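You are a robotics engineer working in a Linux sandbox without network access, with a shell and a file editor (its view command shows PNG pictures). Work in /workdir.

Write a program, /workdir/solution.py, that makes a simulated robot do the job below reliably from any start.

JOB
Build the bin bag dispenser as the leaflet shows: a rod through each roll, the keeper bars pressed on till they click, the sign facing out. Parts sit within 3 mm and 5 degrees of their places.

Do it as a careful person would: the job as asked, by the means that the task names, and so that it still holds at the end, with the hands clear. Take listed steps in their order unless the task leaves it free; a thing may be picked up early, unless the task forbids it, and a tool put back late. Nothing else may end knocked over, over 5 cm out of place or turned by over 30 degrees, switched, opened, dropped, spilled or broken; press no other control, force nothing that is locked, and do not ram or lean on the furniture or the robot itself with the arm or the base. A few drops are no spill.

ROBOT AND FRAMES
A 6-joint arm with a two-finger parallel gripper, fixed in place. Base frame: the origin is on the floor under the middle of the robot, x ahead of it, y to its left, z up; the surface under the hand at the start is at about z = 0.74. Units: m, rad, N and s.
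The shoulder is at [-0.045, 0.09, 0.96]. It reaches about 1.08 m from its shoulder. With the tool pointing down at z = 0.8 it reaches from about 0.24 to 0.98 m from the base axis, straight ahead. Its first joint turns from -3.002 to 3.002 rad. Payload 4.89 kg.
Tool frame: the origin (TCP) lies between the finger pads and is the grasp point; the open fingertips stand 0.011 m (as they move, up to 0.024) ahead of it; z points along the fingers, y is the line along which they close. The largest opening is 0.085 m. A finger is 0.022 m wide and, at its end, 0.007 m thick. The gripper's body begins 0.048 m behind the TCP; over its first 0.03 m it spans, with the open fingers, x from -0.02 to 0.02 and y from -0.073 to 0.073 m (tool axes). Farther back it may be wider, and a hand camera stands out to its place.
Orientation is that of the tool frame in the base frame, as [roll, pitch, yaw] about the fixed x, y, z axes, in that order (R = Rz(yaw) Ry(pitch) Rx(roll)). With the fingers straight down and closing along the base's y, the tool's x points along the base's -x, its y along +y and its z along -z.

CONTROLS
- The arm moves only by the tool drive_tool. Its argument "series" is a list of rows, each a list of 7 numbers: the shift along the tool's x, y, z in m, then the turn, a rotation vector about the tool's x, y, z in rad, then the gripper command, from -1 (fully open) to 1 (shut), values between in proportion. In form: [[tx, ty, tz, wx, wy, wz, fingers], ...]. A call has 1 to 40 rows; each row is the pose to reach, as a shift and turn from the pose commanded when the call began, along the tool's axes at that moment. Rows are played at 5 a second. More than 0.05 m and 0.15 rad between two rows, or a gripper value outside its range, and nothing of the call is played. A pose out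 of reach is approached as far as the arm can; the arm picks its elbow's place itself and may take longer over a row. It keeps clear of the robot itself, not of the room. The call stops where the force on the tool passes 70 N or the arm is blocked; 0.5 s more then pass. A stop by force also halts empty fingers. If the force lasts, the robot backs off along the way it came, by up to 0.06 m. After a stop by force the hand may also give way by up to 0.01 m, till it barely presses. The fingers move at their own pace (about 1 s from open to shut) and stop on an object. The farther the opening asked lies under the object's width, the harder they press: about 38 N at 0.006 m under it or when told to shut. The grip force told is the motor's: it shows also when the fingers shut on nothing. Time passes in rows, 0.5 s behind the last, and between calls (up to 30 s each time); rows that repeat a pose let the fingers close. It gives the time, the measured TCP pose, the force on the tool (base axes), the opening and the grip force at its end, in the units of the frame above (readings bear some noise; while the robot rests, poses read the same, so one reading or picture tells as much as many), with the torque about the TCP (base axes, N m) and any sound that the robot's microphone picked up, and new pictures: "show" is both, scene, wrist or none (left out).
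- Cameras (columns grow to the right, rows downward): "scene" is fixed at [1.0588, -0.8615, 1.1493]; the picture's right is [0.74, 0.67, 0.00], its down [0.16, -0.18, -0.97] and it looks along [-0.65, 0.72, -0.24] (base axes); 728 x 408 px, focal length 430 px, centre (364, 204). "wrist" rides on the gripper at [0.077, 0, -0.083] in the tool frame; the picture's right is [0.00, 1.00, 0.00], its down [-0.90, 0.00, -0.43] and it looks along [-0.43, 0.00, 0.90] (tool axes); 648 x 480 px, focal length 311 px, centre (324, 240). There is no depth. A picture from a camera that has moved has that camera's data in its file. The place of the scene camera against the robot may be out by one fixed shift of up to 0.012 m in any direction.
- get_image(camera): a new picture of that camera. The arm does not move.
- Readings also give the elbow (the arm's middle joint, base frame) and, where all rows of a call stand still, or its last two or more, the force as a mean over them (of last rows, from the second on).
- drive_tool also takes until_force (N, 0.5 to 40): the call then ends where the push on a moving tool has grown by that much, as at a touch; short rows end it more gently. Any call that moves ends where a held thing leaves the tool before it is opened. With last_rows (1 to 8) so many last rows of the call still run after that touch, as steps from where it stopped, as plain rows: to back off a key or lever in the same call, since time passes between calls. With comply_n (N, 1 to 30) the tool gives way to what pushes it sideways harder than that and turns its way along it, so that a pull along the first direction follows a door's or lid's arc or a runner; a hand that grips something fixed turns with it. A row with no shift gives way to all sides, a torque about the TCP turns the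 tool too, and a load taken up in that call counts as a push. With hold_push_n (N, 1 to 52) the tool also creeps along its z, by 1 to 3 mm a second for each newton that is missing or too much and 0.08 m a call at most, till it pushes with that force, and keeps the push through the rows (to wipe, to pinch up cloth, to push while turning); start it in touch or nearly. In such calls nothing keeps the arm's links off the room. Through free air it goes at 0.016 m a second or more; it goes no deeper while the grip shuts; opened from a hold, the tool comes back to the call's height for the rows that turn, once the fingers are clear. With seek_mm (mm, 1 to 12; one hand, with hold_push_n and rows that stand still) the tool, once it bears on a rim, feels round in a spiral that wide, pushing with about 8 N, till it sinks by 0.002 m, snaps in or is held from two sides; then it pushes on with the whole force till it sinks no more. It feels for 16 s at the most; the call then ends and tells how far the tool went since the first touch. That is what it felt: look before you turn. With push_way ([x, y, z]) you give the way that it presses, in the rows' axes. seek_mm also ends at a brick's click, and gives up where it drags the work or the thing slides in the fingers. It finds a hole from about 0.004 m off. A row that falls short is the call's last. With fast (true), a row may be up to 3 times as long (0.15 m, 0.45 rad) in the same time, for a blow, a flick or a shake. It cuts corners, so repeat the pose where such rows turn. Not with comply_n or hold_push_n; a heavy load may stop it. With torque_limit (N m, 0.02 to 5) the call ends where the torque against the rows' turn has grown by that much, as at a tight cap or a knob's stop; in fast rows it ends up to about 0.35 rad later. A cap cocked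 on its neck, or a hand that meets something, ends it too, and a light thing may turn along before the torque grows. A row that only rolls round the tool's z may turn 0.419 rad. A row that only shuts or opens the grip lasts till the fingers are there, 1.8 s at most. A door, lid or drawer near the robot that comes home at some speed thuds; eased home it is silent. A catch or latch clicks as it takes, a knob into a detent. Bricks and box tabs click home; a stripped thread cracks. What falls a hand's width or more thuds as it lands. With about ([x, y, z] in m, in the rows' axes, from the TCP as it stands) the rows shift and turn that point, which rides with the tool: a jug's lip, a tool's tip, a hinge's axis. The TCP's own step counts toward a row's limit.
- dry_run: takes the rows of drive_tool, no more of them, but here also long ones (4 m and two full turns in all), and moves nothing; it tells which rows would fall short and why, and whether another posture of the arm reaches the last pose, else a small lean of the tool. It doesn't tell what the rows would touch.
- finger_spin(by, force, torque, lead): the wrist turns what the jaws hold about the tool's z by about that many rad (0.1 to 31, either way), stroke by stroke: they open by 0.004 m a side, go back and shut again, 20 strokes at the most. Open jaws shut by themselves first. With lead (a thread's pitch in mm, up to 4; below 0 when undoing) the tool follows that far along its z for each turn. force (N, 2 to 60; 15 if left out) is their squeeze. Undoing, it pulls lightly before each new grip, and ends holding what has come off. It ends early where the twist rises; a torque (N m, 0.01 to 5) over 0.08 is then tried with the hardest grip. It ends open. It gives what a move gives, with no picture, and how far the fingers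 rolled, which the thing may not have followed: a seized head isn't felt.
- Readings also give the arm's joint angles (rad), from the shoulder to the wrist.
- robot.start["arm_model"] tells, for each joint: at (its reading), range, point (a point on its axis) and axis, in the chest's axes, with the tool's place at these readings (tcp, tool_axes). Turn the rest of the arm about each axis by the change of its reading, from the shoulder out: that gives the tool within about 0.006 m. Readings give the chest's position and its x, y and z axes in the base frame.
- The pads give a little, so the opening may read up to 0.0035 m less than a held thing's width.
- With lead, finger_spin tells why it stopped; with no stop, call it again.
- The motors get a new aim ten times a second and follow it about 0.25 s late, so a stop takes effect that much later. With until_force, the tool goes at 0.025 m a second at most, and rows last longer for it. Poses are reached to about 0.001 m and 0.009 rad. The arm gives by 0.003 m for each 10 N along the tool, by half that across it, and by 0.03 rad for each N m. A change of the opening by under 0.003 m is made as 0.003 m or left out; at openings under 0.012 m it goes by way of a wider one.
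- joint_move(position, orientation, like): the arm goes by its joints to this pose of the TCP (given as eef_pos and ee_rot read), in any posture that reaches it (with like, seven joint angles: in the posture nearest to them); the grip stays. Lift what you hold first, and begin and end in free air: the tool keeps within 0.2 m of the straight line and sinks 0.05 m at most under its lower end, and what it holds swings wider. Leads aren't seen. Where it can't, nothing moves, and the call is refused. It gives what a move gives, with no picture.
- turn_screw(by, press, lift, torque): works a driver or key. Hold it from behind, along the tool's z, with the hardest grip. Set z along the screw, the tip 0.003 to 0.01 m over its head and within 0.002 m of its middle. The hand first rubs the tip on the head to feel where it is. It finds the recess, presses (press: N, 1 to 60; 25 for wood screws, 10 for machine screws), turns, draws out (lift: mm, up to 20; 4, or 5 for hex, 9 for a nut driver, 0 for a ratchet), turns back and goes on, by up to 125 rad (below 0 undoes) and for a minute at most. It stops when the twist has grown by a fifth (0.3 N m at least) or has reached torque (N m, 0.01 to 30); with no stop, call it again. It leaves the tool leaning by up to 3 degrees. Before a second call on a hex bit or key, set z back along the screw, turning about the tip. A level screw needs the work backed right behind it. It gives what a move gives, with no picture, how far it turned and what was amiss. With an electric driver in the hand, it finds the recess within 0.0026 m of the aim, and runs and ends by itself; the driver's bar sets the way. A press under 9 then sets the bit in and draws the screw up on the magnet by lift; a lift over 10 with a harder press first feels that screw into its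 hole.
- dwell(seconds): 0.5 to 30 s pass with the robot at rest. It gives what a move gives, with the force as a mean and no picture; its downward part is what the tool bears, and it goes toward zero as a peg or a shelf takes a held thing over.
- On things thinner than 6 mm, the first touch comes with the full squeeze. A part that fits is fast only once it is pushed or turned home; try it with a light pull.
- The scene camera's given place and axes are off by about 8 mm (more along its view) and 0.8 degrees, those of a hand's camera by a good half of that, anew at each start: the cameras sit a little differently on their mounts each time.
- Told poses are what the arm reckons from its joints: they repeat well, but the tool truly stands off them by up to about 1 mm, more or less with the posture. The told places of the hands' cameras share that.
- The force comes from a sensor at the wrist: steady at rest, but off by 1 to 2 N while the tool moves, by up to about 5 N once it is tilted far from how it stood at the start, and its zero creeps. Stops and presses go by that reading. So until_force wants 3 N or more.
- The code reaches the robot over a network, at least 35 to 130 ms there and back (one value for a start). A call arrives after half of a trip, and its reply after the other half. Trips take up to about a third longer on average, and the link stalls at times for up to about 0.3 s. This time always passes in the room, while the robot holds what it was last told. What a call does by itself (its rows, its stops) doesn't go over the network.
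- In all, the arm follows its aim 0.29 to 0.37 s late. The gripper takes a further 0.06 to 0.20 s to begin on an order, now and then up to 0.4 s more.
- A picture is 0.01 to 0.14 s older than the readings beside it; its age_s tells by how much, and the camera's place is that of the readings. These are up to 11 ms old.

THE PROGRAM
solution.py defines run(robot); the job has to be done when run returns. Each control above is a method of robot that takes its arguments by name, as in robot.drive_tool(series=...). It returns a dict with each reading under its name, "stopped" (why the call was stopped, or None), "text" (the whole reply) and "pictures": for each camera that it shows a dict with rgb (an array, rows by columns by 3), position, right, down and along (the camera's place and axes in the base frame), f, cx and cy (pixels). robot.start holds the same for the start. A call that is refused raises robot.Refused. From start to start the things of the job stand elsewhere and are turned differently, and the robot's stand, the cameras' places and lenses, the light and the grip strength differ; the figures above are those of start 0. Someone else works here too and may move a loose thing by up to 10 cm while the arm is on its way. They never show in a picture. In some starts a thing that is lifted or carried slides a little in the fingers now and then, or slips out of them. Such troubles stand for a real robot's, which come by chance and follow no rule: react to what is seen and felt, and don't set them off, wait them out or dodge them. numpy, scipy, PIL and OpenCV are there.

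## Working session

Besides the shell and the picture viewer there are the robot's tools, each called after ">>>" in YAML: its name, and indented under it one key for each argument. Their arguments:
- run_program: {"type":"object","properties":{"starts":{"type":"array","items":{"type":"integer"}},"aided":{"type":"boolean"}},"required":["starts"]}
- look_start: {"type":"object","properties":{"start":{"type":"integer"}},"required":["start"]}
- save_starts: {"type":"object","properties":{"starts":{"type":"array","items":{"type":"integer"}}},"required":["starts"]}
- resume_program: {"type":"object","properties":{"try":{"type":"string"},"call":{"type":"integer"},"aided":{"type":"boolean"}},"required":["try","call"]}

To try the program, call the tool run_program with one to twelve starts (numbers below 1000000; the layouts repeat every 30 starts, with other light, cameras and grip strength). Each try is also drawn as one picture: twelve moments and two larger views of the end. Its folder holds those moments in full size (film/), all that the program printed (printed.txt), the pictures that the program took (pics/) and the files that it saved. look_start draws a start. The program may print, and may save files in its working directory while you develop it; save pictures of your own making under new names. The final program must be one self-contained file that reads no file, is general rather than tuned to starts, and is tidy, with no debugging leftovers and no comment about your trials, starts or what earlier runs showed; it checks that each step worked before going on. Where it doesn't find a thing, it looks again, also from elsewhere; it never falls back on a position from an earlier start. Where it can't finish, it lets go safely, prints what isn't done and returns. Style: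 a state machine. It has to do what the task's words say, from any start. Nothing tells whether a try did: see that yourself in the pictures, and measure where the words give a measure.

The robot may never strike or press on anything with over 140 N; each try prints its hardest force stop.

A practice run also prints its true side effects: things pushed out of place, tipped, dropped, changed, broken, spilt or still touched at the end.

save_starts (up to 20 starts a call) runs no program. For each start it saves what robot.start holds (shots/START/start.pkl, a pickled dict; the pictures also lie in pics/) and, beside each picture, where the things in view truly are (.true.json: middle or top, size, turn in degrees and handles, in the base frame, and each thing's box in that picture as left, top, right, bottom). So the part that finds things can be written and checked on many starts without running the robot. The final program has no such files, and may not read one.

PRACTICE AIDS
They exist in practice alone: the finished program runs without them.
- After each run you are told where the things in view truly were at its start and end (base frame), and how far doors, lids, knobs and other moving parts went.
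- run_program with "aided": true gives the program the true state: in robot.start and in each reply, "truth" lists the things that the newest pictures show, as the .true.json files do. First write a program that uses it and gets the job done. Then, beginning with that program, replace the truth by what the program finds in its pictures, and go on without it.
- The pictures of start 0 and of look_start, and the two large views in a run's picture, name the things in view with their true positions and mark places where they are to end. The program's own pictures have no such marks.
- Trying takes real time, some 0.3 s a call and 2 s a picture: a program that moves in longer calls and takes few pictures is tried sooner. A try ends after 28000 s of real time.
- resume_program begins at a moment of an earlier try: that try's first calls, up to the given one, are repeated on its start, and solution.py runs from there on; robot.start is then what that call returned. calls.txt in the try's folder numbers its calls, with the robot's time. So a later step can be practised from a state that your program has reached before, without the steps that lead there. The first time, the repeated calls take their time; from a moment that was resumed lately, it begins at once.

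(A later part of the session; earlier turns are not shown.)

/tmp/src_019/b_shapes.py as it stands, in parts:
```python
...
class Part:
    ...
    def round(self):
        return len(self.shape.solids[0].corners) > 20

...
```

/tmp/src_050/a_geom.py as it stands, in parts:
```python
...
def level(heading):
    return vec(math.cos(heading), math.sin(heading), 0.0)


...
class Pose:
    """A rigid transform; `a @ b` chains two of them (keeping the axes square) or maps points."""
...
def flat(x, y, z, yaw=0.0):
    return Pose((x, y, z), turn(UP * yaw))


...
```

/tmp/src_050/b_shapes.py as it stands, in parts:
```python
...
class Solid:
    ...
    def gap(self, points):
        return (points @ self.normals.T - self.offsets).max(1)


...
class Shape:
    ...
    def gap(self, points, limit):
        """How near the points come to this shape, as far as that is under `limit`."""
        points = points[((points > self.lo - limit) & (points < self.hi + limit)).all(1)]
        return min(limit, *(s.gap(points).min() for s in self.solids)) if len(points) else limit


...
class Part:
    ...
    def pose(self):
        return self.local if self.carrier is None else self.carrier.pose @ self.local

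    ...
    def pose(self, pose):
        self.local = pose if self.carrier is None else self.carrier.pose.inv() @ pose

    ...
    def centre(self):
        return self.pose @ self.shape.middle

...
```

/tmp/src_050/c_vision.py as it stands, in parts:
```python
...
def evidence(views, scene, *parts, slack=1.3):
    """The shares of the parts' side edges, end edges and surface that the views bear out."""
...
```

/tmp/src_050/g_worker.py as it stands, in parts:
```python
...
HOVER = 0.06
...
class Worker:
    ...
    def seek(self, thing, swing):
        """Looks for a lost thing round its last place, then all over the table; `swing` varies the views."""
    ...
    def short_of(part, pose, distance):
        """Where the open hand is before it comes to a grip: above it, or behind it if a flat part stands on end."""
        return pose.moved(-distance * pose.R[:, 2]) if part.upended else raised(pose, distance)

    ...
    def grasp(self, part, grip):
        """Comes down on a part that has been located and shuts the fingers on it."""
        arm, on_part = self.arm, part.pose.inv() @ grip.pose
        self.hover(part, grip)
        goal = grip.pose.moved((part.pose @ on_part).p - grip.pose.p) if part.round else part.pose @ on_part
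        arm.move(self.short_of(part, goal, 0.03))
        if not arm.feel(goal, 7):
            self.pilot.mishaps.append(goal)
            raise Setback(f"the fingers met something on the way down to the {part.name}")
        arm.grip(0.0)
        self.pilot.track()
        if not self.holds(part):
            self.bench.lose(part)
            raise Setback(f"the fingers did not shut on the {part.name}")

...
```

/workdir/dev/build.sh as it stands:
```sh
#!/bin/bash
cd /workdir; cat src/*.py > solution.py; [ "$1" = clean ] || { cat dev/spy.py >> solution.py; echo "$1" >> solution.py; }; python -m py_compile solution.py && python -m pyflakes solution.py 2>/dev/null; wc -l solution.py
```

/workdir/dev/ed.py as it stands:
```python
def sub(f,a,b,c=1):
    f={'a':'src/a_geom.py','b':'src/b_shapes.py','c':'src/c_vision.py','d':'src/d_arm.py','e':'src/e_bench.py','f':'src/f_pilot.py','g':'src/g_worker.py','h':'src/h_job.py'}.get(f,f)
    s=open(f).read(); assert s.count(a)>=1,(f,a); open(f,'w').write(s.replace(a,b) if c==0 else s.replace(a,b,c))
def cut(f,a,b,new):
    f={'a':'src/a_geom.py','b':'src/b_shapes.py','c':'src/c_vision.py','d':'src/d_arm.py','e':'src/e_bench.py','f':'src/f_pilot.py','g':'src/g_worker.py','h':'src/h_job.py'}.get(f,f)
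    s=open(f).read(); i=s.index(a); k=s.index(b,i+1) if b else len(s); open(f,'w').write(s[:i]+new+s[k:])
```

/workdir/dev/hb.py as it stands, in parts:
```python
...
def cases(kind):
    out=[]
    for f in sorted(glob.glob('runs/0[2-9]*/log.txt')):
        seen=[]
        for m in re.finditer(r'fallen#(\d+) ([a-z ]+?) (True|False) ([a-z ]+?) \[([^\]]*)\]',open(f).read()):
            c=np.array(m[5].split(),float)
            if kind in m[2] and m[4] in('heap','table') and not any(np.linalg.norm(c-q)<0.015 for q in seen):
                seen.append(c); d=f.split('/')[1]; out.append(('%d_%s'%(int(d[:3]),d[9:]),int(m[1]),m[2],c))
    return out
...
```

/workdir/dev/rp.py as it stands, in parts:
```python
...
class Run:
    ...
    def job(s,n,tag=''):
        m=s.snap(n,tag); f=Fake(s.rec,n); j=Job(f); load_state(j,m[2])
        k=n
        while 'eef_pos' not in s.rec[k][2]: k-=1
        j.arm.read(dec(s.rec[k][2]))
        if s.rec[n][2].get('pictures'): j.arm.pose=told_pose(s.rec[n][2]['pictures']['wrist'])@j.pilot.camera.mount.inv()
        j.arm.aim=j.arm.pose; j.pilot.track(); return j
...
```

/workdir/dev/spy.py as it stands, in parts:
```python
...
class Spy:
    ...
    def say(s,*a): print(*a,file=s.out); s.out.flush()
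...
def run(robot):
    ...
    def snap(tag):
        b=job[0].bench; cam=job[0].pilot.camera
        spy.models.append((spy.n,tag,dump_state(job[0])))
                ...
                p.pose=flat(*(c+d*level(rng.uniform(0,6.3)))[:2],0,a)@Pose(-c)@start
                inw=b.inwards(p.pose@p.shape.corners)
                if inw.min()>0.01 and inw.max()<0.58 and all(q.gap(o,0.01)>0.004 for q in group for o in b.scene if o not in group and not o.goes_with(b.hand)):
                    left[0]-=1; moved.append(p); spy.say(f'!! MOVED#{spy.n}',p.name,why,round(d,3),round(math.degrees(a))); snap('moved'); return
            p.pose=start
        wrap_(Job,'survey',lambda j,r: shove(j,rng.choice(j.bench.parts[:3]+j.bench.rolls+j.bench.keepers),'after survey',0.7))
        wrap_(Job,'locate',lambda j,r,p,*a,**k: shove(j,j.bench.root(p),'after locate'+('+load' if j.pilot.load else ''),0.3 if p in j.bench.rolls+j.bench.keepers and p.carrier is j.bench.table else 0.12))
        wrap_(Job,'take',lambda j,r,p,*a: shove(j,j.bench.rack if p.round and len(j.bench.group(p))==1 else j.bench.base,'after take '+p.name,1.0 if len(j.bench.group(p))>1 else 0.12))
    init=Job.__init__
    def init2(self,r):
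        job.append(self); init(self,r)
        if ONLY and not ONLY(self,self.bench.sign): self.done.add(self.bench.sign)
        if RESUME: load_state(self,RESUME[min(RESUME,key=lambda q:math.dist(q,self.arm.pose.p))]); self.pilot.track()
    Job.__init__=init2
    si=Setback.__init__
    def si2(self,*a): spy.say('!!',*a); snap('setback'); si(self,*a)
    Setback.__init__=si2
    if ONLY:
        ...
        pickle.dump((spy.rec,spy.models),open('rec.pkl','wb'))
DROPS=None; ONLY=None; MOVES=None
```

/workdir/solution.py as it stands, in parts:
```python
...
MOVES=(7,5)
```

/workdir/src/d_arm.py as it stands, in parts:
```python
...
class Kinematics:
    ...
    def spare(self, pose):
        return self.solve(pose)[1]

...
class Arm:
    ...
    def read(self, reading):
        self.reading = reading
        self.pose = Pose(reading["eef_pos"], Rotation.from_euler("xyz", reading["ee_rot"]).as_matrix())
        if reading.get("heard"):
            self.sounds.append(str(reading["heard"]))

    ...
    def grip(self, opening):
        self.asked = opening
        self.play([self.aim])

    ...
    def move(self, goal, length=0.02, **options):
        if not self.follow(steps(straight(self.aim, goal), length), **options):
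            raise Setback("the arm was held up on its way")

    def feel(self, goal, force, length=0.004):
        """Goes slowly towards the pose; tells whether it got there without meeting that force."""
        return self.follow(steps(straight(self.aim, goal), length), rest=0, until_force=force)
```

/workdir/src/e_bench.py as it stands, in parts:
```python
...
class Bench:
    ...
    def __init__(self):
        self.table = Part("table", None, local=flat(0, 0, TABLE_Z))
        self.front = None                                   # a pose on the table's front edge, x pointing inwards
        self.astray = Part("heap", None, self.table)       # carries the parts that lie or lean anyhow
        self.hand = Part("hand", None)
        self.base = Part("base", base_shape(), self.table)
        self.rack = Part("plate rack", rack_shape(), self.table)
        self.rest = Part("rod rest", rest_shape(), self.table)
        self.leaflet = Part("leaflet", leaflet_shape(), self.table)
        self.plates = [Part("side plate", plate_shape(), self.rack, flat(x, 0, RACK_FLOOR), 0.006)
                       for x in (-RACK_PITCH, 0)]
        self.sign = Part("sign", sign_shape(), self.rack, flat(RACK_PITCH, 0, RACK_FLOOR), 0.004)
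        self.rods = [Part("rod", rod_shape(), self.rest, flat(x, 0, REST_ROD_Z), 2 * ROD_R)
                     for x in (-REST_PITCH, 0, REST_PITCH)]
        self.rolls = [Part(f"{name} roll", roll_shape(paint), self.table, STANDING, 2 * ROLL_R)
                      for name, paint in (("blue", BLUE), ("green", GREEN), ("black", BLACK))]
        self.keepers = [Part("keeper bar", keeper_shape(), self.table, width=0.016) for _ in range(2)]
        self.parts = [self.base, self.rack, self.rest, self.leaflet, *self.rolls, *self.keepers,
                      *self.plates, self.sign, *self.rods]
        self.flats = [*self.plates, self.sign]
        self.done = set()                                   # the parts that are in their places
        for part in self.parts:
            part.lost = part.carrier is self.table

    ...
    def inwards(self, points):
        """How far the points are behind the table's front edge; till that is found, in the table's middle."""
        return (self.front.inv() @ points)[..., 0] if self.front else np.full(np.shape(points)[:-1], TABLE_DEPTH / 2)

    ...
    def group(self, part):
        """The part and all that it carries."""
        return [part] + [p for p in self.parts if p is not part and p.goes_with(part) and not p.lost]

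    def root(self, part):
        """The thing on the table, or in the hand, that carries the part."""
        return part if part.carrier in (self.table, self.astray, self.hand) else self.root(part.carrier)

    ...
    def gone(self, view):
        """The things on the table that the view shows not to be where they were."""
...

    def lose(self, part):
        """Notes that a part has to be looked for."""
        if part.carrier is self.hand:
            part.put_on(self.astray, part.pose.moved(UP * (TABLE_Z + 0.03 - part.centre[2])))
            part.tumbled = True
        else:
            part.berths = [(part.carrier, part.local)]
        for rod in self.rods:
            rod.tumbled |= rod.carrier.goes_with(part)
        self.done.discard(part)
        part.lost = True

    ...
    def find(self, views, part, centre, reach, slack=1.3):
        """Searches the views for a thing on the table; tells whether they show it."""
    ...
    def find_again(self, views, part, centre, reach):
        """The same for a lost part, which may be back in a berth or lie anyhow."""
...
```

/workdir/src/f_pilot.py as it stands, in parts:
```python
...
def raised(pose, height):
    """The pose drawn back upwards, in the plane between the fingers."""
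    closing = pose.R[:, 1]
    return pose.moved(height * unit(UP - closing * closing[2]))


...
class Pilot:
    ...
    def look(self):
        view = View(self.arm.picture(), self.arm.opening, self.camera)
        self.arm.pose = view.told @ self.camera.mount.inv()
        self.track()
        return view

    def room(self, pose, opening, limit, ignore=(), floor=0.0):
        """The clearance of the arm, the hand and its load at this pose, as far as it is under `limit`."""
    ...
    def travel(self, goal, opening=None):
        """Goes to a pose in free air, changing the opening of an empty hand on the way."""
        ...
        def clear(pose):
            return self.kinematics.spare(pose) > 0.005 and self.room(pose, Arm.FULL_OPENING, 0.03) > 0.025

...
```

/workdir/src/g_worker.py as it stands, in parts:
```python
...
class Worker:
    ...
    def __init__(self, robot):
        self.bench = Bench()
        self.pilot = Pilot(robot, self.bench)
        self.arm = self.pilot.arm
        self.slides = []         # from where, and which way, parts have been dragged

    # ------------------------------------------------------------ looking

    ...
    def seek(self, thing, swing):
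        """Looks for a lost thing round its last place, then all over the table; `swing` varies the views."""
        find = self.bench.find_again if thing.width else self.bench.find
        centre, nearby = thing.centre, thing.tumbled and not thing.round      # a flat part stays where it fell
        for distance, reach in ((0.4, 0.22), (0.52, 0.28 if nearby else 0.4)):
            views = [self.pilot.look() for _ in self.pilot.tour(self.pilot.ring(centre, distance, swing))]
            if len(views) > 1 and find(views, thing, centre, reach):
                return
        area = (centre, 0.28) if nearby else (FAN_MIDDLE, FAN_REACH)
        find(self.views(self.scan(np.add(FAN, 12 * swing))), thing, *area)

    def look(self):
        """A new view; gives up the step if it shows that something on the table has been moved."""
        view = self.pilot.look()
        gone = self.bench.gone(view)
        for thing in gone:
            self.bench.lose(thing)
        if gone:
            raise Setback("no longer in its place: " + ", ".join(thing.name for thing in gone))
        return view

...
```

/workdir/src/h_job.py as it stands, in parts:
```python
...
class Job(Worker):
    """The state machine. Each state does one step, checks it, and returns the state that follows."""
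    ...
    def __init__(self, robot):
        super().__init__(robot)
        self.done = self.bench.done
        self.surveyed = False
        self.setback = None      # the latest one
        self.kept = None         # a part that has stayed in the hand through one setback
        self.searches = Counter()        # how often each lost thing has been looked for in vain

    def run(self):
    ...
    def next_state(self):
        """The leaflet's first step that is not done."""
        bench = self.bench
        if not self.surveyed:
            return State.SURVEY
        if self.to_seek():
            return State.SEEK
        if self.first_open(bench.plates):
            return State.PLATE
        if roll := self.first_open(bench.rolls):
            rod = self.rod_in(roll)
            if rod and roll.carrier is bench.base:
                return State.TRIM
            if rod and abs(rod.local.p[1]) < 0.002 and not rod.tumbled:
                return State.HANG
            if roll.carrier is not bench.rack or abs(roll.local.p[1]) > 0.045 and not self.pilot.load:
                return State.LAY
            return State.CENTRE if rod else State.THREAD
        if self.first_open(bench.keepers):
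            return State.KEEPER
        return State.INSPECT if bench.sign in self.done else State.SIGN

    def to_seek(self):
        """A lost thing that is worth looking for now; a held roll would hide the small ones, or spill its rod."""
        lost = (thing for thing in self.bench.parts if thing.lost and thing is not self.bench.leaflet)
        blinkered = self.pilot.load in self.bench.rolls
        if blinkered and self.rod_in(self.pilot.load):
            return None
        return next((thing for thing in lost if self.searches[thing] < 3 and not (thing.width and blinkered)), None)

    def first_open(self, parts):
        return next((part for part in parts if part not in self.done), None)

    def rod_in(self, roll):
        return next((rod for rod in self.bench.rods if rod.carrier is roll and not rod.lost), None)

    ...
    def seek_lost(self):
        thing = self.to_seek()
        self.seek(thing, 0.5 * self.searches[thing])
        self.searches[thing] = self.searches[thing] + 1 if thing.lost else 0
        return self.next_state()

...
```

View /workdir/v/a.png

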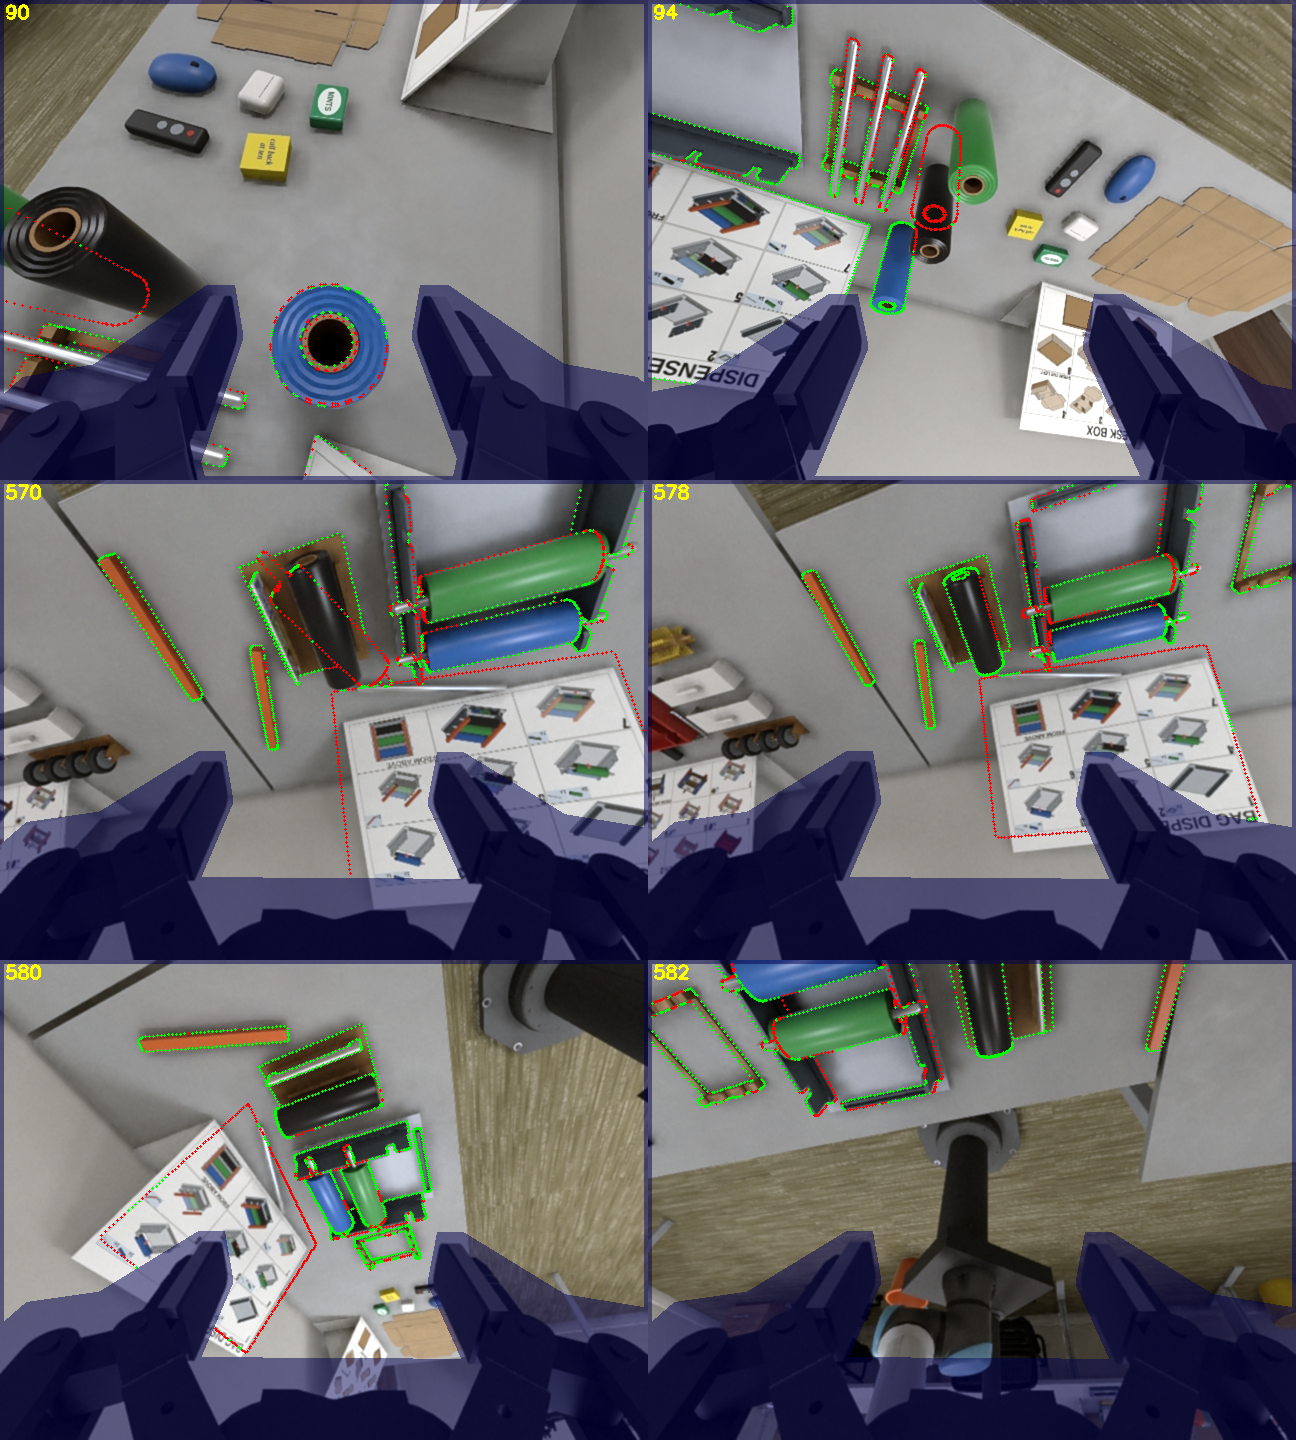

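```bash
cd /workdir; python - <<'E'
exec(open('dev/ed.py').read())
sub('e','''        self.done = set()                                   # the parts that are in their places
''','''        self.done = set()                                   # the parts that are in their places
        self.shaken = set()                                 # those of them that a falling roll or rod may have knocked
''')
sub('e','''            part.tumbled = True
        else:
            part.berths = [(part.carrier, part.local)]
''','''            part.tumbled = True
            self.shaken |= {other for other in self.done if other.round and part.round}
        else:
            part.berths = [(part.carrier, part.local)]
''')
sub('e','''    def lose(self, part):''','''    def review(self, views):
        """Notes the things that several of the views show to be gone, and follows the leaflet if it has been pushed."""
        for thing, count in Counter(thing for view in views for thing in self.gone(view)).items():
            if count > 1:
                self.lose(thing)
        if self.leaflet.known and evidence(views, self.scene, self.leaflet, slack=3.0).sides < 0.3:
            self.find(views, self.leaflet, self.leaflet.centre, 0.12)
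            self.leaflet.lost = False

    def lose(self, part):''')
sub('g','''            if len(views) > 1 and find(views, thing, centre, reach):
                return
''','''            if len(views) > 1:
                self.bench.review(views)
                if find(views, thing, centre, reach):
                    return
''')
sub('g','''        gone = self.bench.gone(view)
''','''        gone = [thing for thing in self.bench.gone(view) if self.alarms[thing] < 3]
        self.alarms.update(gone)
''')
sub('g','''        self.slides = []         # from where, and which way, parts have been dragged
''','''        self.slides = []         # from where, and which way, parts have been dragged
        self.alarms = Counter()  # how often each thing has seemed to be gone
''')
sub('h','''        if roll := self.first_open(bench.rolls):
            rod = self.rod_in(roll)
            if rod and roll.carrier''','''        if not self.first_open(bench.rolls):
            self.done -= bench.shaken
            bench.shaken.clear()
        if roll := self.first_open(bench.rolls):
            rod = self.rod_in(roll)
            if rod and roll.carrier''')
sub('h','''        self.searches = Counter()        # how often each lost thing has been looked for in vain
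''','''        self.searches = Counter()        # how often each lost thing has been looked for in vain, at each stage
''')
sub('h','''        return next((thing for thing in lost if self.searches[thing] < 3 and not (thing.width and blinkered)), None)
''','''        return next((thing for thing in lost
                     if self.searches[thing, len(self.done)] < 3 and not (thing.width and blinkered)), None)
''')
sub('h','''        self.seek(thing, 0.5 * self.searches[thing])
        self.searches[thing] = self.searches[thing] + 1 if thing.lost else 0
''','''        tries = self.searches[thing, len(self.done)]
        self.seek(thing, 0.5 * tries)
        self.searches[thing, len(self.done)] = tries + 1 if thing.lost else 0
''')
E
cat dev/lib.py | head -20; dev/build.sh clean; cat > /tmp/t3.py <<'E'
exec(open('dev/rp.py').read().split("if __name__")[0])
import time
r=Run('53_256'); j=r.job(566,'== SEEK'); b=j.bench
rod=next(x for x in b.rods if x.lost)
for ks,reach in (((568,570,572,574),0.22),((576,578,580,582),0.4)):
    views=[r.view(k,j) for k in ks]
    t=time.time(); print(b.leaflet.centre.round(3),evidence(views,b.scene,b.leaflet,slack=3.0))
    b.review(views); print(b.leaflet.centre.round(3),evidence(views,b.scene,b.leaflet,slack=3.0),time.time()-t,[p.name for p in b.parts if p.lost])
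    print(b.find_again(views,rod,rod.centre,reach),rod.centre.round(3))
    if not rod.lost: break
r=Run('53_264'); j=r.job(78,'== SEEK'); b=j.bench
views=[r.view(k,j) for k in (80,82,84,86)]
t=time.time(); print(b.leaflet.centre.round(3),evidence(views,b.scene,b.leaflet,slack=3.0))
b.review(views); print(b.leaflet.centre.round(3),time.time()-t,[p.name for p in b.parts if p.lost])
E
python /tmp/t3.py
```

```text
import sys,pickle,time,os
sys.path.insert(0,'dev')
for f in sorted(os.listdir('src')):
    if f.endswith('.py'): exec(compile(open(f'src/{f}').read(),f'src/{f}','exec'))
from lay2 import load
from mont import mont
STARTS=(1,2,5,8,9,13,15,17,19,23,27,28)
def pose_of(l): return Pose(l['eef_pos'],Rotation.from_euler('xyz',l['ee_rot']).as_matrix())
def view_of(l,cam): return View(l['pictures']['wrist'],l['opening'],cam)
def camera_of(log):
    cam=Camera(log[0]['pictures']['wrist'],pose_of(log[0])); cam.learn_grey([l['pictures']['wrist'] for l in log]); return cam
def u8(v): return np.clip(v.rgb[:,:,::-1]*150,0,255).astype(np.uint8)
def truth_of(s,log):
    T=[]
    for l in log+[{'truth':load(s)}]:
        for t in l['truth']:
            if not any(u['name']==t['name'] and np.linalg.norm(vec(*u['centre'])-t['centre'])<0.01 for u in T): T.append(t)
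    return T
NAMES={'base':'dispenser base','leaflet':'dispenser leaflet','sign':'colour sign','blue roll':'blue bag roll','green roll':'green bag roll','black roll':'black bag roll'}
def err(part,T):
2845 solution.py
[0.711 0.637 0.873] Evidence(sides=np.float64(0.13986013986013987), ends=np.float64(0.16216216216216217), colour=np.float32(0.49530998))
[0.737 0.684 0.873] Evidence(sides=np.float64(0.7666666666666667), ends=np.float64(0.986046511627907), colour=np.float32(0.6764758)) 4.523429870605469 ['rod']
True [0.682 0.546 0.746]
[0.67  0.64  0.873] Evidence(sides=np.float64(0.9418604651162791), ends=np.float64(0.973404255319149), colour=np.float32(0.7438305))
[0.67  0.64  0.873] 0.3087313175201416 ['green roll', 'black roll']
```

```bash
cd /workdir; cat > /tmp/t4.py <<'E'
exec(open('dev/rp.py').read().split("if __name__")[0])
import glob,re
r=Run('53_256'); last=None
for k in range(len(r.rec)):
    for t in r.rec[k][2].get('truth') or []:
        if t['name']=='dispenser leaflet' and (t['centre'],t['yaw'])!=last: last=(t['centre'],t['yaw']); print(k,last)
for d in sorted(glob.glob('runs/05[23]_start*')):
    print(d,[l.strip() for l in open(d+'/log.txt') if 'find#' in l and 'leaflet' in l][:2],end=' ')
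    r=Run(d.split('/')[1].replace('start',''))
    t=next(t for x in r.rec for t in x[2].get('truth') or [] if t['name']=='dispenser leaflet')
    j=r.job(24,'=='); L=j.bench.leaflet
    print((L.pose.R.T@(L.pose@(0,0.0965,0.1325)-t['centre'])*1000).round(0))
E
python /tmp/t4.py; grep -n "def leaflet_shape" -A16 src/b_shapes.py; sed -n 476,510p src/c_vision.py
```

```text
11 ([0.71, 0.637, 0.873], -51.0)
497 ([0.738, 0.682, 0.873], -45.0)
runs/052_start256 ['find#24 leaflet True 59/91/71 [0.711 0.637 0.873]'] [ 1.  2. -0.]
runs/052_start257 ['find#24 leaflet True 90/97/75 [0.644 0.726 0.872]'] [ 1.  0. -0.]
runs/052_start258 ['find#24 leaflet True 63/95/71 [0.803 0.564 0.873]'] [0. 2. 0.]
runs/052_start259 ['find#24 leaflet True 80/91/70 [0.747 0.648 0.873]'] [-0.  1. -0.]
runs/052_start260 ['find#24 leaflet True 71/91/75 [0.623 0.556 0.873]'] [-1.  1.  0.]
runs/052_start261 ['find#24 leaflet True 73/92/74 [0.707 0.703 0.873]'] [ 3.  1. -1.]
runs/053_start256 ['find#24 leaflet True 59/91/71 [0.711 0.637 0.873]'] [ 1.  2. -0.]
runs/053_start260 ['find#24 leaflet True 71/91/75 [0.623 0.556 0.873]'] [-1.  1.  0.]
runs/053_start262 ['find#24 leaflet True 81/81/73 [0.562 0.58  0.873]'] [ 0.  1. -0.]
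runs/053_start263 ['find#24 leaflet True 81/85/72 [0.758 0.621 0.873]'] [ 1.  2. -0.]
runs/053_start264 ['find#24 leaflet True 72/91/73 [0.67  0.64  0.874]'] [1. 1. 0.]
runs/053_start265 ['find#24 leaflet True 84/92/71 [0.766 0.615 0.874]'] [-0.  2.  1.]
188:def leaflet_shape():
189-    """A board on a stand; its lower edge runs along x, and it leans back along y."""
190-    return Shape([Solid([(0, 0.002), (0.003, 0), (0.155, 0.263), (0.152, 0.265)], 0, *span(0.21), BOARD),
191-                  Solid([(0.01, 0), (0.19, 0), (0.15, 0.245)], 0, *span(0.1), PRINT)])
192-
193-
194-@lru_cache(None)
195-def hand_shape(millimetres):
196-    """Fingers, links, body and camera in the tool frame, at an opening of so many millimetres."""
197-    tip, inner = tips_ahead(millimetres / 1000), millimetres / 2000
198-    finger = [(inner, tip), (inner, tip - 0.057), (inner + 0.031, tip - 0.057), (inner + 0.031, tip - 0.047),
199-              (inner + 0.008, tip)]
200-    links = [(0.008, -0.095), (0.07, -0.095), (max(0.058, inner + 0.031), -0.065), (inner + 0.031, tip - 0.047),
201-             (inner + 0.004, tip - 0.04), (0.007, -0.075)]
202-    solids = []
203-    for outline, half in ((finger, 0.0115), (links, 0.02)):
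204-        solids.append(Solid(outline, 0, *span(half), PRINT))

    line = np.arange(-size - int(reach / cell), size + int(reach / cell) + 1) * cell
    ground = np.stack(np.meshgrid(line + centre[0], line + centre[1]), -1)
    tier, layers = np.round(spots[:, 2] / max(0.01, np.ptp(spots[:, 2]) / 8)), []
    for kind, height in sorted(set(zip(paint, tier))):
        members = (paint == kind) & (tier == height)
        if members.sum() < 9:
            continue
        plane = np.dstack([ground, np.full(ground.shape[:2], spots[members, 2].mean())])
        total, seen = 0.08, 0.2
        for view in views:
            alike = view.likeness(kind) if kind != NOTHING else unlike[view]
            pixels, _ = view.project(plane)
            clear = view.sample(view.clear, pixels)
            total, seen = total + view.sample(alike, pixels) * clear, seen + clear
        layers += [((kind, z), spots[members & (zone == z), :2], (total / seen).astype(np.float32))
                   for z in (-1, 0, 1) if (members & (zone == z)).sum() > 8]

    best, best_yaw = 0.0, 0.0
    for yaw in yaws:
        sums, counts = {}, Counter()
        for key, members, image in layers:
            cells = np.round(members @ turn(UP * yaw)[:2, :2].T / cell).astype(int).clip(-size, size) + size
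            stamp = np.zeros((2 * size + 1, 2 * size + 1), np.float32)
            np.add.at(stamp, (cells[:, 1], cells[:, 0]), 1)
            sums[key] = sums.get(key, 0) + cv2.matchTemplate(image, stamp, cv2.TM_CCORR)
            counts[key] += len(members)
        score = np.mean([np.log(np.maximum(sums[k] / counts[k], 0) + 0.03) for k in sums], axis=0) + 10
        best_yaw, best = np.where(score > best, yaw, best_yaw), np.maximum(score, best)

    found = []
    for _ in range(count):
        i, j = np.unravel_index(best.argmax(), best.shape)
        found.append(flat(*ground[i + size, j + size], 0, best_yaw[i, j]) @ frame.inv())
        best[max(i - 6, 0):i + 7, max(j - 6, 0):j + 7] = 0
```

```bash
cd /workdir; python - <<'E'
exec(open('dev/ed.py').read())
sub('g','''        arm.move(self.short_of(part, goal, 0.03))
        if not arm.feel(goal, 7):
''','''        if not (arm.feel(self.short_of(part, goal, 0.03), 7) and arm.feel(goal, 7)):
''')
sub('dev/spy.py','''    init=Job.__init__
''','''    if LATE:
        rng2=np.random.default_rng(int(abs(robot.start['eef_pos'][0])*1e4)+LATE[0]); left2=[LATE[1]]; hov=Job.hover; hit=[]
        def hover2(j,p,grip):
            b=j.bench; root=b.root(p)
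            if left2[0] and root.carrier is b.table and root is not b.base and rng2.random()<(0.6 if root is p else 0.15)*(0.2 if root in hit else 1):
                start=root.pose; c=root.centre*(1,1,0); group=b.group(root)
                for _ in range(300):
                    d=rng2.uniform(0.02,0.1); M=flat(*(c+d*level(rng2.uniform(0,6.3)))[:2],0,0)@Pose(-c)
                    H=j.short_of(p,M@grip.pose,HOVER); root.pose=start
                    if j.pilot.kinematics.spare(H)<0.006 or j.pilot.kinematics.spare(M@grip.pose)<0.002 or min(j.pilot.room(raised(H,h),grip.opening,0.02) for h in (0,0.03,0.06))<0.004: continue
                    root.pose=M@start; inw=b.inwards(root.pose@root.shape.corners)
                    if inw.min()>0.01 and inw.max()<0.58 and all(q.gap(o,0.01)>0.004 for q in group for o in b.scene if o not in group) and j.pilot.room(M@grip.pose,grip.opening,0.01,group)>0:
                        left2[0]-=1; hit.append(root); spy.say(f'!! LATE#{spy.n}',root.name,p.name,(grip.pose.R.T@M.p*-1000).round()); snap('moved')
                        j.pilot.travel(raised(H,0.06),grip.opening); j.arm.move(H); j.pilot.look(); return
                root.pose=start
            hov(j,p,grip)
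        Job.hover=hover2
    init=Job.__init__
''')
sub('dev/spy.py','DROPS=None; ONLY=None; MOVES=None','DROPS=None; ONLY=None; MOVES=None; LATE=None')
E
dev/build.sh "LATE=(1,5)"
```

```text
2991 solution.py
```

>>> run_program:
  starts: [266,267,268,269,270]
  aided: true

```text
start 266: the program ran to its end; ended at 1188 s after 510 calls; force stops 0; side effects: none; picture: runs/054_start266/film.png
truly, at the start (base frame, m): dispenser base middle [0.575, 0.467, 0.752], turned -36.0 degrees; side plate middle [0.717, 0.374, 0.779], turned -47.0 degrees; side plate middle [0.747, 0.341, 0.779], turned -47.0 degrees; rod middle [0.365, 0.625, 0.76], turned -38.0 degrees; black bag roll middle [0.279, 0.737, 0.822], turned 41.0 degrees; rod middle [0.396, 0.6, 0.76], turned -38.0 degrees; green bag roll middle [0.435, 0.787, 0.822], turned -147.0 degrees; rod middle [0.428, 0.576, 0.76], turned -38.0 degrees; blue bag roll middle [0.225, 0.628, 0.822], turned 9.0 degrees; colour sign middle [0.778, 0.308, 0.764], turned -137.0 degrees; keeper bar middle [0.768, 0.207, 0.748], turned -54.0 degrees; keeper bar middle [0.819, 0.131, 0.748], turned -24.0 degrees; plate rack middle [0.747, 0.341, 0.75], turned -47.0 degrees
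truly, at the end (base frame, m): dispenser base middle [0.575, 0.467, 0.752], turned -36.0 degrees; side plate middle [0.657, 0.418, 0.781], turned -37.0 degrees; side plate middle [0.504, 0.531, 0.781], turned -36.0 degrees; rod middle [0.58, 0.476, 0.796], turned -127.0 degrees; black bag roll middle [0.538, 0.418, 0.792], turned 54.0 degrees; rod middle [0.624, 0.533, 0.796], turned 54.0 degrees; green bag roll middle [0.581, 0.474, 0.792], turned -127.0 degrees; rod middle [0.538, 0.418, 0.796], turned -126.0 degrees; blue bag roll middle [0.623, 0.534, 0.792], turned -127.0 degrees; colour sign middle [0.507, 0.376, 0.766], turned -36.0 degrees; keeper bar middle [0.657, 0.418, 0.815], turned -37.0 degrees; keeper bar middle [0.504, 0.531, 0.815], turned -36.0 degrees; dispenser leaflet middle [0.731, 0.672, 0.873], turned -45.0 degrees; plate rack middle [0.748, 0.341, 0.75], turned -47.0 degrees; rod rest middle [0.397, 0.6, 0.751], turned 52.0 degrees
Setback while trying to lay a roll in the rack: the fingers did not shut on the blue roll.
Setback while trying to lay a roll in the rack: the fingers met something on the way down to the green roll.
Setback while trying to lay a roll in the rack: no longer in its place: green roll.
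Setback while trying to lay a roll in the rack: the fingers did not shut on the green roll.
Setback while trying to thread a rod into the roll: the fingers met something on the way down to the rod.
Setback while trying to thread a rod into the roll: no longer in its place: rod rest.
Setback while trying to lay a roll in the rack: the fingers did not shut on the black roll.
The dispenser is built.

start 267: the program ran to its end; ended at 1839 s after 890 calls; force stops 0; side effects: none; picture: runs/054_start267/film.png
truly, at the start (base frame, m): dispenser base middle [0.452, 0.39, 0.752], turned 133.0 degrees; side plate middle [0.571, 0.259, 0.779], turned -62.0 degrees; side plate middle [0.592, 0.219, 0.779], turned -62.0 degrees; rod middle [0.253, 0.566, 0.76], turned -39.0 degrees; black bag roll middle [0.254, 0.695, 0.822], turned -103.0 degrees; rod middle [0.284, 0.541, 0.76], turned -39.0 degrees; green bag roll middle [0.127, 0.604, 0.822], turned 93.0 degrees; rod middle [0.315, 0.515, 0.76], turned -39.0 degrees; blue bag roll middle [0.249, 0.309, 0.822], turned 96.0 degrees; colour sign middle [0.613, 0.18, 0.764], turned -152.0 degrees; keeper bar middle [0.738, 0.139, 0.748], turned -48.0 degrees; keeper bar middle [0.605, 0.063, 0.748], turned -45.0 degrees; plate rack middle [0.592, 0.219, 0.75], turned -62.0 degrees; dispenser leaflet middle [0.625, 0.569, 0.873], turned -45.0 degrees; rod rest middle [0.285, 0.54, 0.751], turned 51.0 degrees
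truly, at the end (base frame, m): dispenser base middle [0.452, 0.39, 0.752], turned 133.0 degrees; side plate middle [0.381, 0.454, 0.781], turned -47.0 degrees; side plate middle [0.51, 0.314, 0.781], turned 133.0 degrees; rod middle [0.445, 0.385, 0.796], turned -138.0 degrees; black bag roll middle [0.498, 0.433, 0.792], turned 42.0 degrees; rod middle [0.393, 0.335, 0.796], turned 43.0 degrees; green bag roll middle [0.445, 0.385, 0.792], turned 42.0 degrees; rod middle [0.498, 0.434, 0.796], turned -137.0 degrees; blue bag roll middle [0.392, 0.334, 0.792], turned 43.0 degrees; colour sign middle [0.611, 0.182, 0.764], turned -153.0 degrees; keeper bar middle [0.733, 0.141, 0.748], turned -49.0 degrees; keeper bar middle [0.605, 0.063, 0.748], turned -45.0 degrees; plate rack middle [0.59, 0.222, 0.75], turned -63.0 degrees; sweeper wheel middle [0.995, -0.012, 0.774], turned -135.0 degrees
Setback while trying to thread a rod into the roll: there is no room to thread the rod.
Setback while trying to press a keeper bar on: the fingers met something on the way down to the keeper bar.
Setback while trying to press a keeper bar on: no longer in its place: keeper bar.
Setback while trying to press a keeper bar on: the keeper bar does not go home.
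Setback while trying to press a keeper bar on: the fingers did not shut on the keeper bar.
Setback while trying to press a keeper bar on: the fingers met something on the way down to the keeper bar.
Not done: keeper bar, keeper bar, sign.

start 268: the program ran to its end; ended at 669 s after 231 calls; force stops 0; side effects: none; picture: runs/054_start268/film.png
truly, at the start (base frame, m): dispenser base middle [0.572, 0.463, 0.752], turned -51.0 degrees; side plate middle [0.653, 0.29, 0.779], turned -41.0 degrees; side plate middle [0.687, 0.26, 0.779], turned -41.0 degrees; rod middle [0.336, 0.582, 0.76], turned -37.0 degrees; black bag roll middle [0.459, 0.699, 0.822], turned 146.0 degrees; rod middle [0.368, 0.558, 0.76], turned -37.0 degrees; green bag roll middle [0.51, 0.829, 0.822], turned 131.0 degrees; rod middle [0.4, 0.534, 0.76], turned -37.0 degrees; blue bag roll middle [0.166, 0.644, 0.822], turned 64.0 degrees; colour sign middle [0.721, 0.231, 0.764], turned -131.0 degrees; keeper bar middle [0.766, 0.195, 0.748], turned -48.0 degrees; keeper bar middle [0.789, 0.119, 0.748], turned -48.0 degrees; plate rack middle [0.687, 0.26, 0.75], turned -41.0 degrees; rod rest middle [0.369, 0.557, 0.751], turned 53.0 degrees
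truly, at the end (base frame, m): dispenser base middle [0.572, 0.463, 0.752], turned -51.0 degrees; side plate middle [0.639, 0.396, 0.781], turned -51.0 degrees; side plate middle [0.45, 0.487, 0.795], turned -51.0 degrees; rod middle [0.336, 0.582, 0.76], turned -37.0 degrees; black bag roll middle [0.459, 0.699, 0.822], turned 146.0 degrees; rod middle [0.368, 0.558, 0.76], turned -37.0 degrees; green bag roll middle [0.51, 0.829, 0.822], turned 131.0 degrees; rod middle [0.4, 0.534, 0.76], turned -37.0 degrees; blue bag roll middle [0.166, 0.644, 0.822], turned 64.0 degrees; colour sign middle [0.716, 0.235, 0.764], turned -131.0 degrees; keeper bar middle [0.766, 0.195, 0.748], turned -48.0 degrees; keeper bar middle [0.789, 0.119, 0.748], turned -48.0 degrees; rod rest middle [0.369, 0.557, 0.751], turned 53.0 degrees; dispenser leaflet middle [0.762, 0.636, 0.873], turned -44.0 degrees
Setback while trying to stand a side plate in its channel: the side plate is not where it was.
Not done: side plate, blue roll, green roll, black roll, keeper bar, keeper bar, sign.

start 269: the program ran to its end; ended at 1084 s after 480 calls; force stops 0; side effects: none; picture: runs/054_start269/film.png
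truly, at the start (base frame, m): dispenser base middle [0.514, 0.423, 0.752], turned -51.0 degrees; side plate middle [0.656, 0.325, 0.779], turned -44.0 degrees; side plate middle [0.689, 0.294, 0.779], turned -44.0 degrees; rod middle [0.329, 0.617, 0.76], turned -39.0 degrees; black bag roll middle [0.555, 0.776, 0.822], turned -180.0 degrees; rod middle [0.361, 0.592, 0.76], turned -39.0 degrees; green bag roll middle [0.426, 0.779, 0.822], turned 76.0 degrees; rod middle [0.392, 0.567, 0.76], turned -39.0 degrees; blue bag roll middle [0.237, 0.647, 0.822], turned 32.0 degrees; colour sign middle [0.721, 0.263, 0.764], turned -134.0 degrees; keeper bar middle [0.773, 0.229, 0.748], turned -40.0 degrees; keeper bar middle [0.812, 0.153, 0.748], turned -38.0 degrees; plate rack middle [0.689, 0.294, 0.75], turned -44.0 degrees
truly, at the end (base frame, m): dispenser base middle [0.514, 0.423, 0.752], turned -51.0 degrees; side plate middle [0.581, 0.355, 0.781], turned -51.0 degrees; side plate middle [0.462, 0.503, 0.781], turned -52.0 degrees; rod middle [0.522, 0.429, 0.796], turned -141.0 degrees; black bag roll middle [0.465, 0.384, 0.792], turned -141.0 degrees; rod middle [0.578, 0.474, 0.796], turned 38.0 degrees; green bag roll middle [0.523, 0.429, 0.792], turned 38.0 degrees; rod middle [0.465, 0.385, 0.796], turned -141.0 degrees; blue bag roll middle [0.578, 0.475, 0.792], turned 38.0 degrees; colour sign middle [0.425, 0.352, 0.766], turned -52.0 degrees; keeper bar middle [0.462, 0.503, 0.815], turned 128.0 degrees; keeper bar middle [0.581, 0.355, 0.815], turned 129.0 degrees; plate rack middle [0.689, 0.294, 0.75], turned -44.0 degrees; dispenser leaflet middle [0.775, 0.561, 0.873], turned -47.0 degrees; rod rest middle [0.361, 0.592, 0.751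], turned 51.0 degrees
Setback while trying to thread a rod into the roll: the fingers did not shut on the rod.
Setback while trying to press a keeper bar on: the keeper bar sits askew in the fingers.
The dispenser is built.

start 270: the program ran to its end; ended at 1210 s after 518 calls; force stops 0; side effects: none; picture: runs/054_start270/film.png
truly, at the start (base frame, m): dispenser base middle [0.403, 0.422, 0.752], turned 129.0 degrees; side plate middle [0.505, 0.29, 0.779], turned -49.0 degrees; side plate middle [0.534, 0.256, 0.779], turned -49.0 degrees; rod middle [0.188, 0.595, 0.76], turned -29.0 degrees; black bag roll middle [0.171, 0.773, 0.822], turned -11.0 degrees; rod middle [0.222, 0.575, 0.76], turned -29.0 degrees; green bag roll middle [0.318, 0.759, 0.822], turned 0.0 degrees; rod middle [0.257, 0.556, 0.76], turned -29.0 degrees; blue bag roll middle [0.079, 0.623, 0.822], turned 114.0 degrees; colour sign middle [0.564, 0.222, 0.764], turned -139.0 degrees; keeper bar middle [0.603, 0.188, 0.748], turned -44.0 degrees; keeper bar middle [0.804, 0.287, 0.748], turned -56.0 degrees; rod rest middle [0.224, 0.575, 0.751], turned 61.0 degrees; dispenser leaflet middle [0.668, 0.59, 0.873], turned -46.0 degrees; plate rack middle [0.534, 0.256, 0.75], turned -49.0 degrees
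truly, at the end (base frame, m): dispenser base middle [0.403, 0.422, 0.752], turned 129.0 degrees; side plate middle [0.335, 0.49, 0.781], turned -51.0 degrees; side plate middle [0.454, 0.341, 0.781], turned -51.0 degrees; rod middle [0.451, 0.459, 0.796], turned -141.0 degrees; black bag roll middle [0.451, 0.46, 0.792], turned -141.0 degrees; rod middle [0.34, 0.37, 0.796], turned -141.0 degrees; green bag roll middle [0.395, 0.415, 0.792], turned 39.0 degrees; rod middle [0.396, 0.415, 0.796], turned -141.0 degrees; blue bag roll middle [0.339, 0.37, 0.792], turned 39.0 degrees; colour sign middle [0.491, 0.494, 0.766], turned 129.0 degrees; keeper bar middle [0.454, 0.341, 0.815], turned 129.0 degrees; keeper bar middle [0.335, 0.49, 0.815], turned 129.0 degrees; rod rest middle [0.223, 0.575, 0.751], turned 61.0 degrees; dispenser leaflet middle [0.668, 0.59, 0.873], turned -46.0 degrees; plate rack middle [0.534, 0.257, 0.75], turned -49.0 degrees
Setback while trying to lay a roll in the rack: the fingers met something on the way down to the green roll.
Setback while trying to lay a roll in the rack: the green roll is not where it was.
Setback while trying to lay a roll in the rack: the fingers met something on the way down to the black roll.
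Setback while trying to lay a roll in the rack: no longer in its place: black roll.
Setback while trying to lay a roll in the rack: the fingers met something on the way down to the black roll.
Setback while trying to lay a roll in the rack: no longer in its place: black roll.
Setback while trying to press a keeper bar on: the fingers met something on the way down to the keeper bar.
Setback while trying to press a keeper bar on: no longer in its place: keeper bar.
Setback while trying to stand the sign in its slot: the fingers met something on the way down to the sign.
Setback while trying to stand the sign in its slot: the plate rack is not where it was.
The dispenser is built.
```

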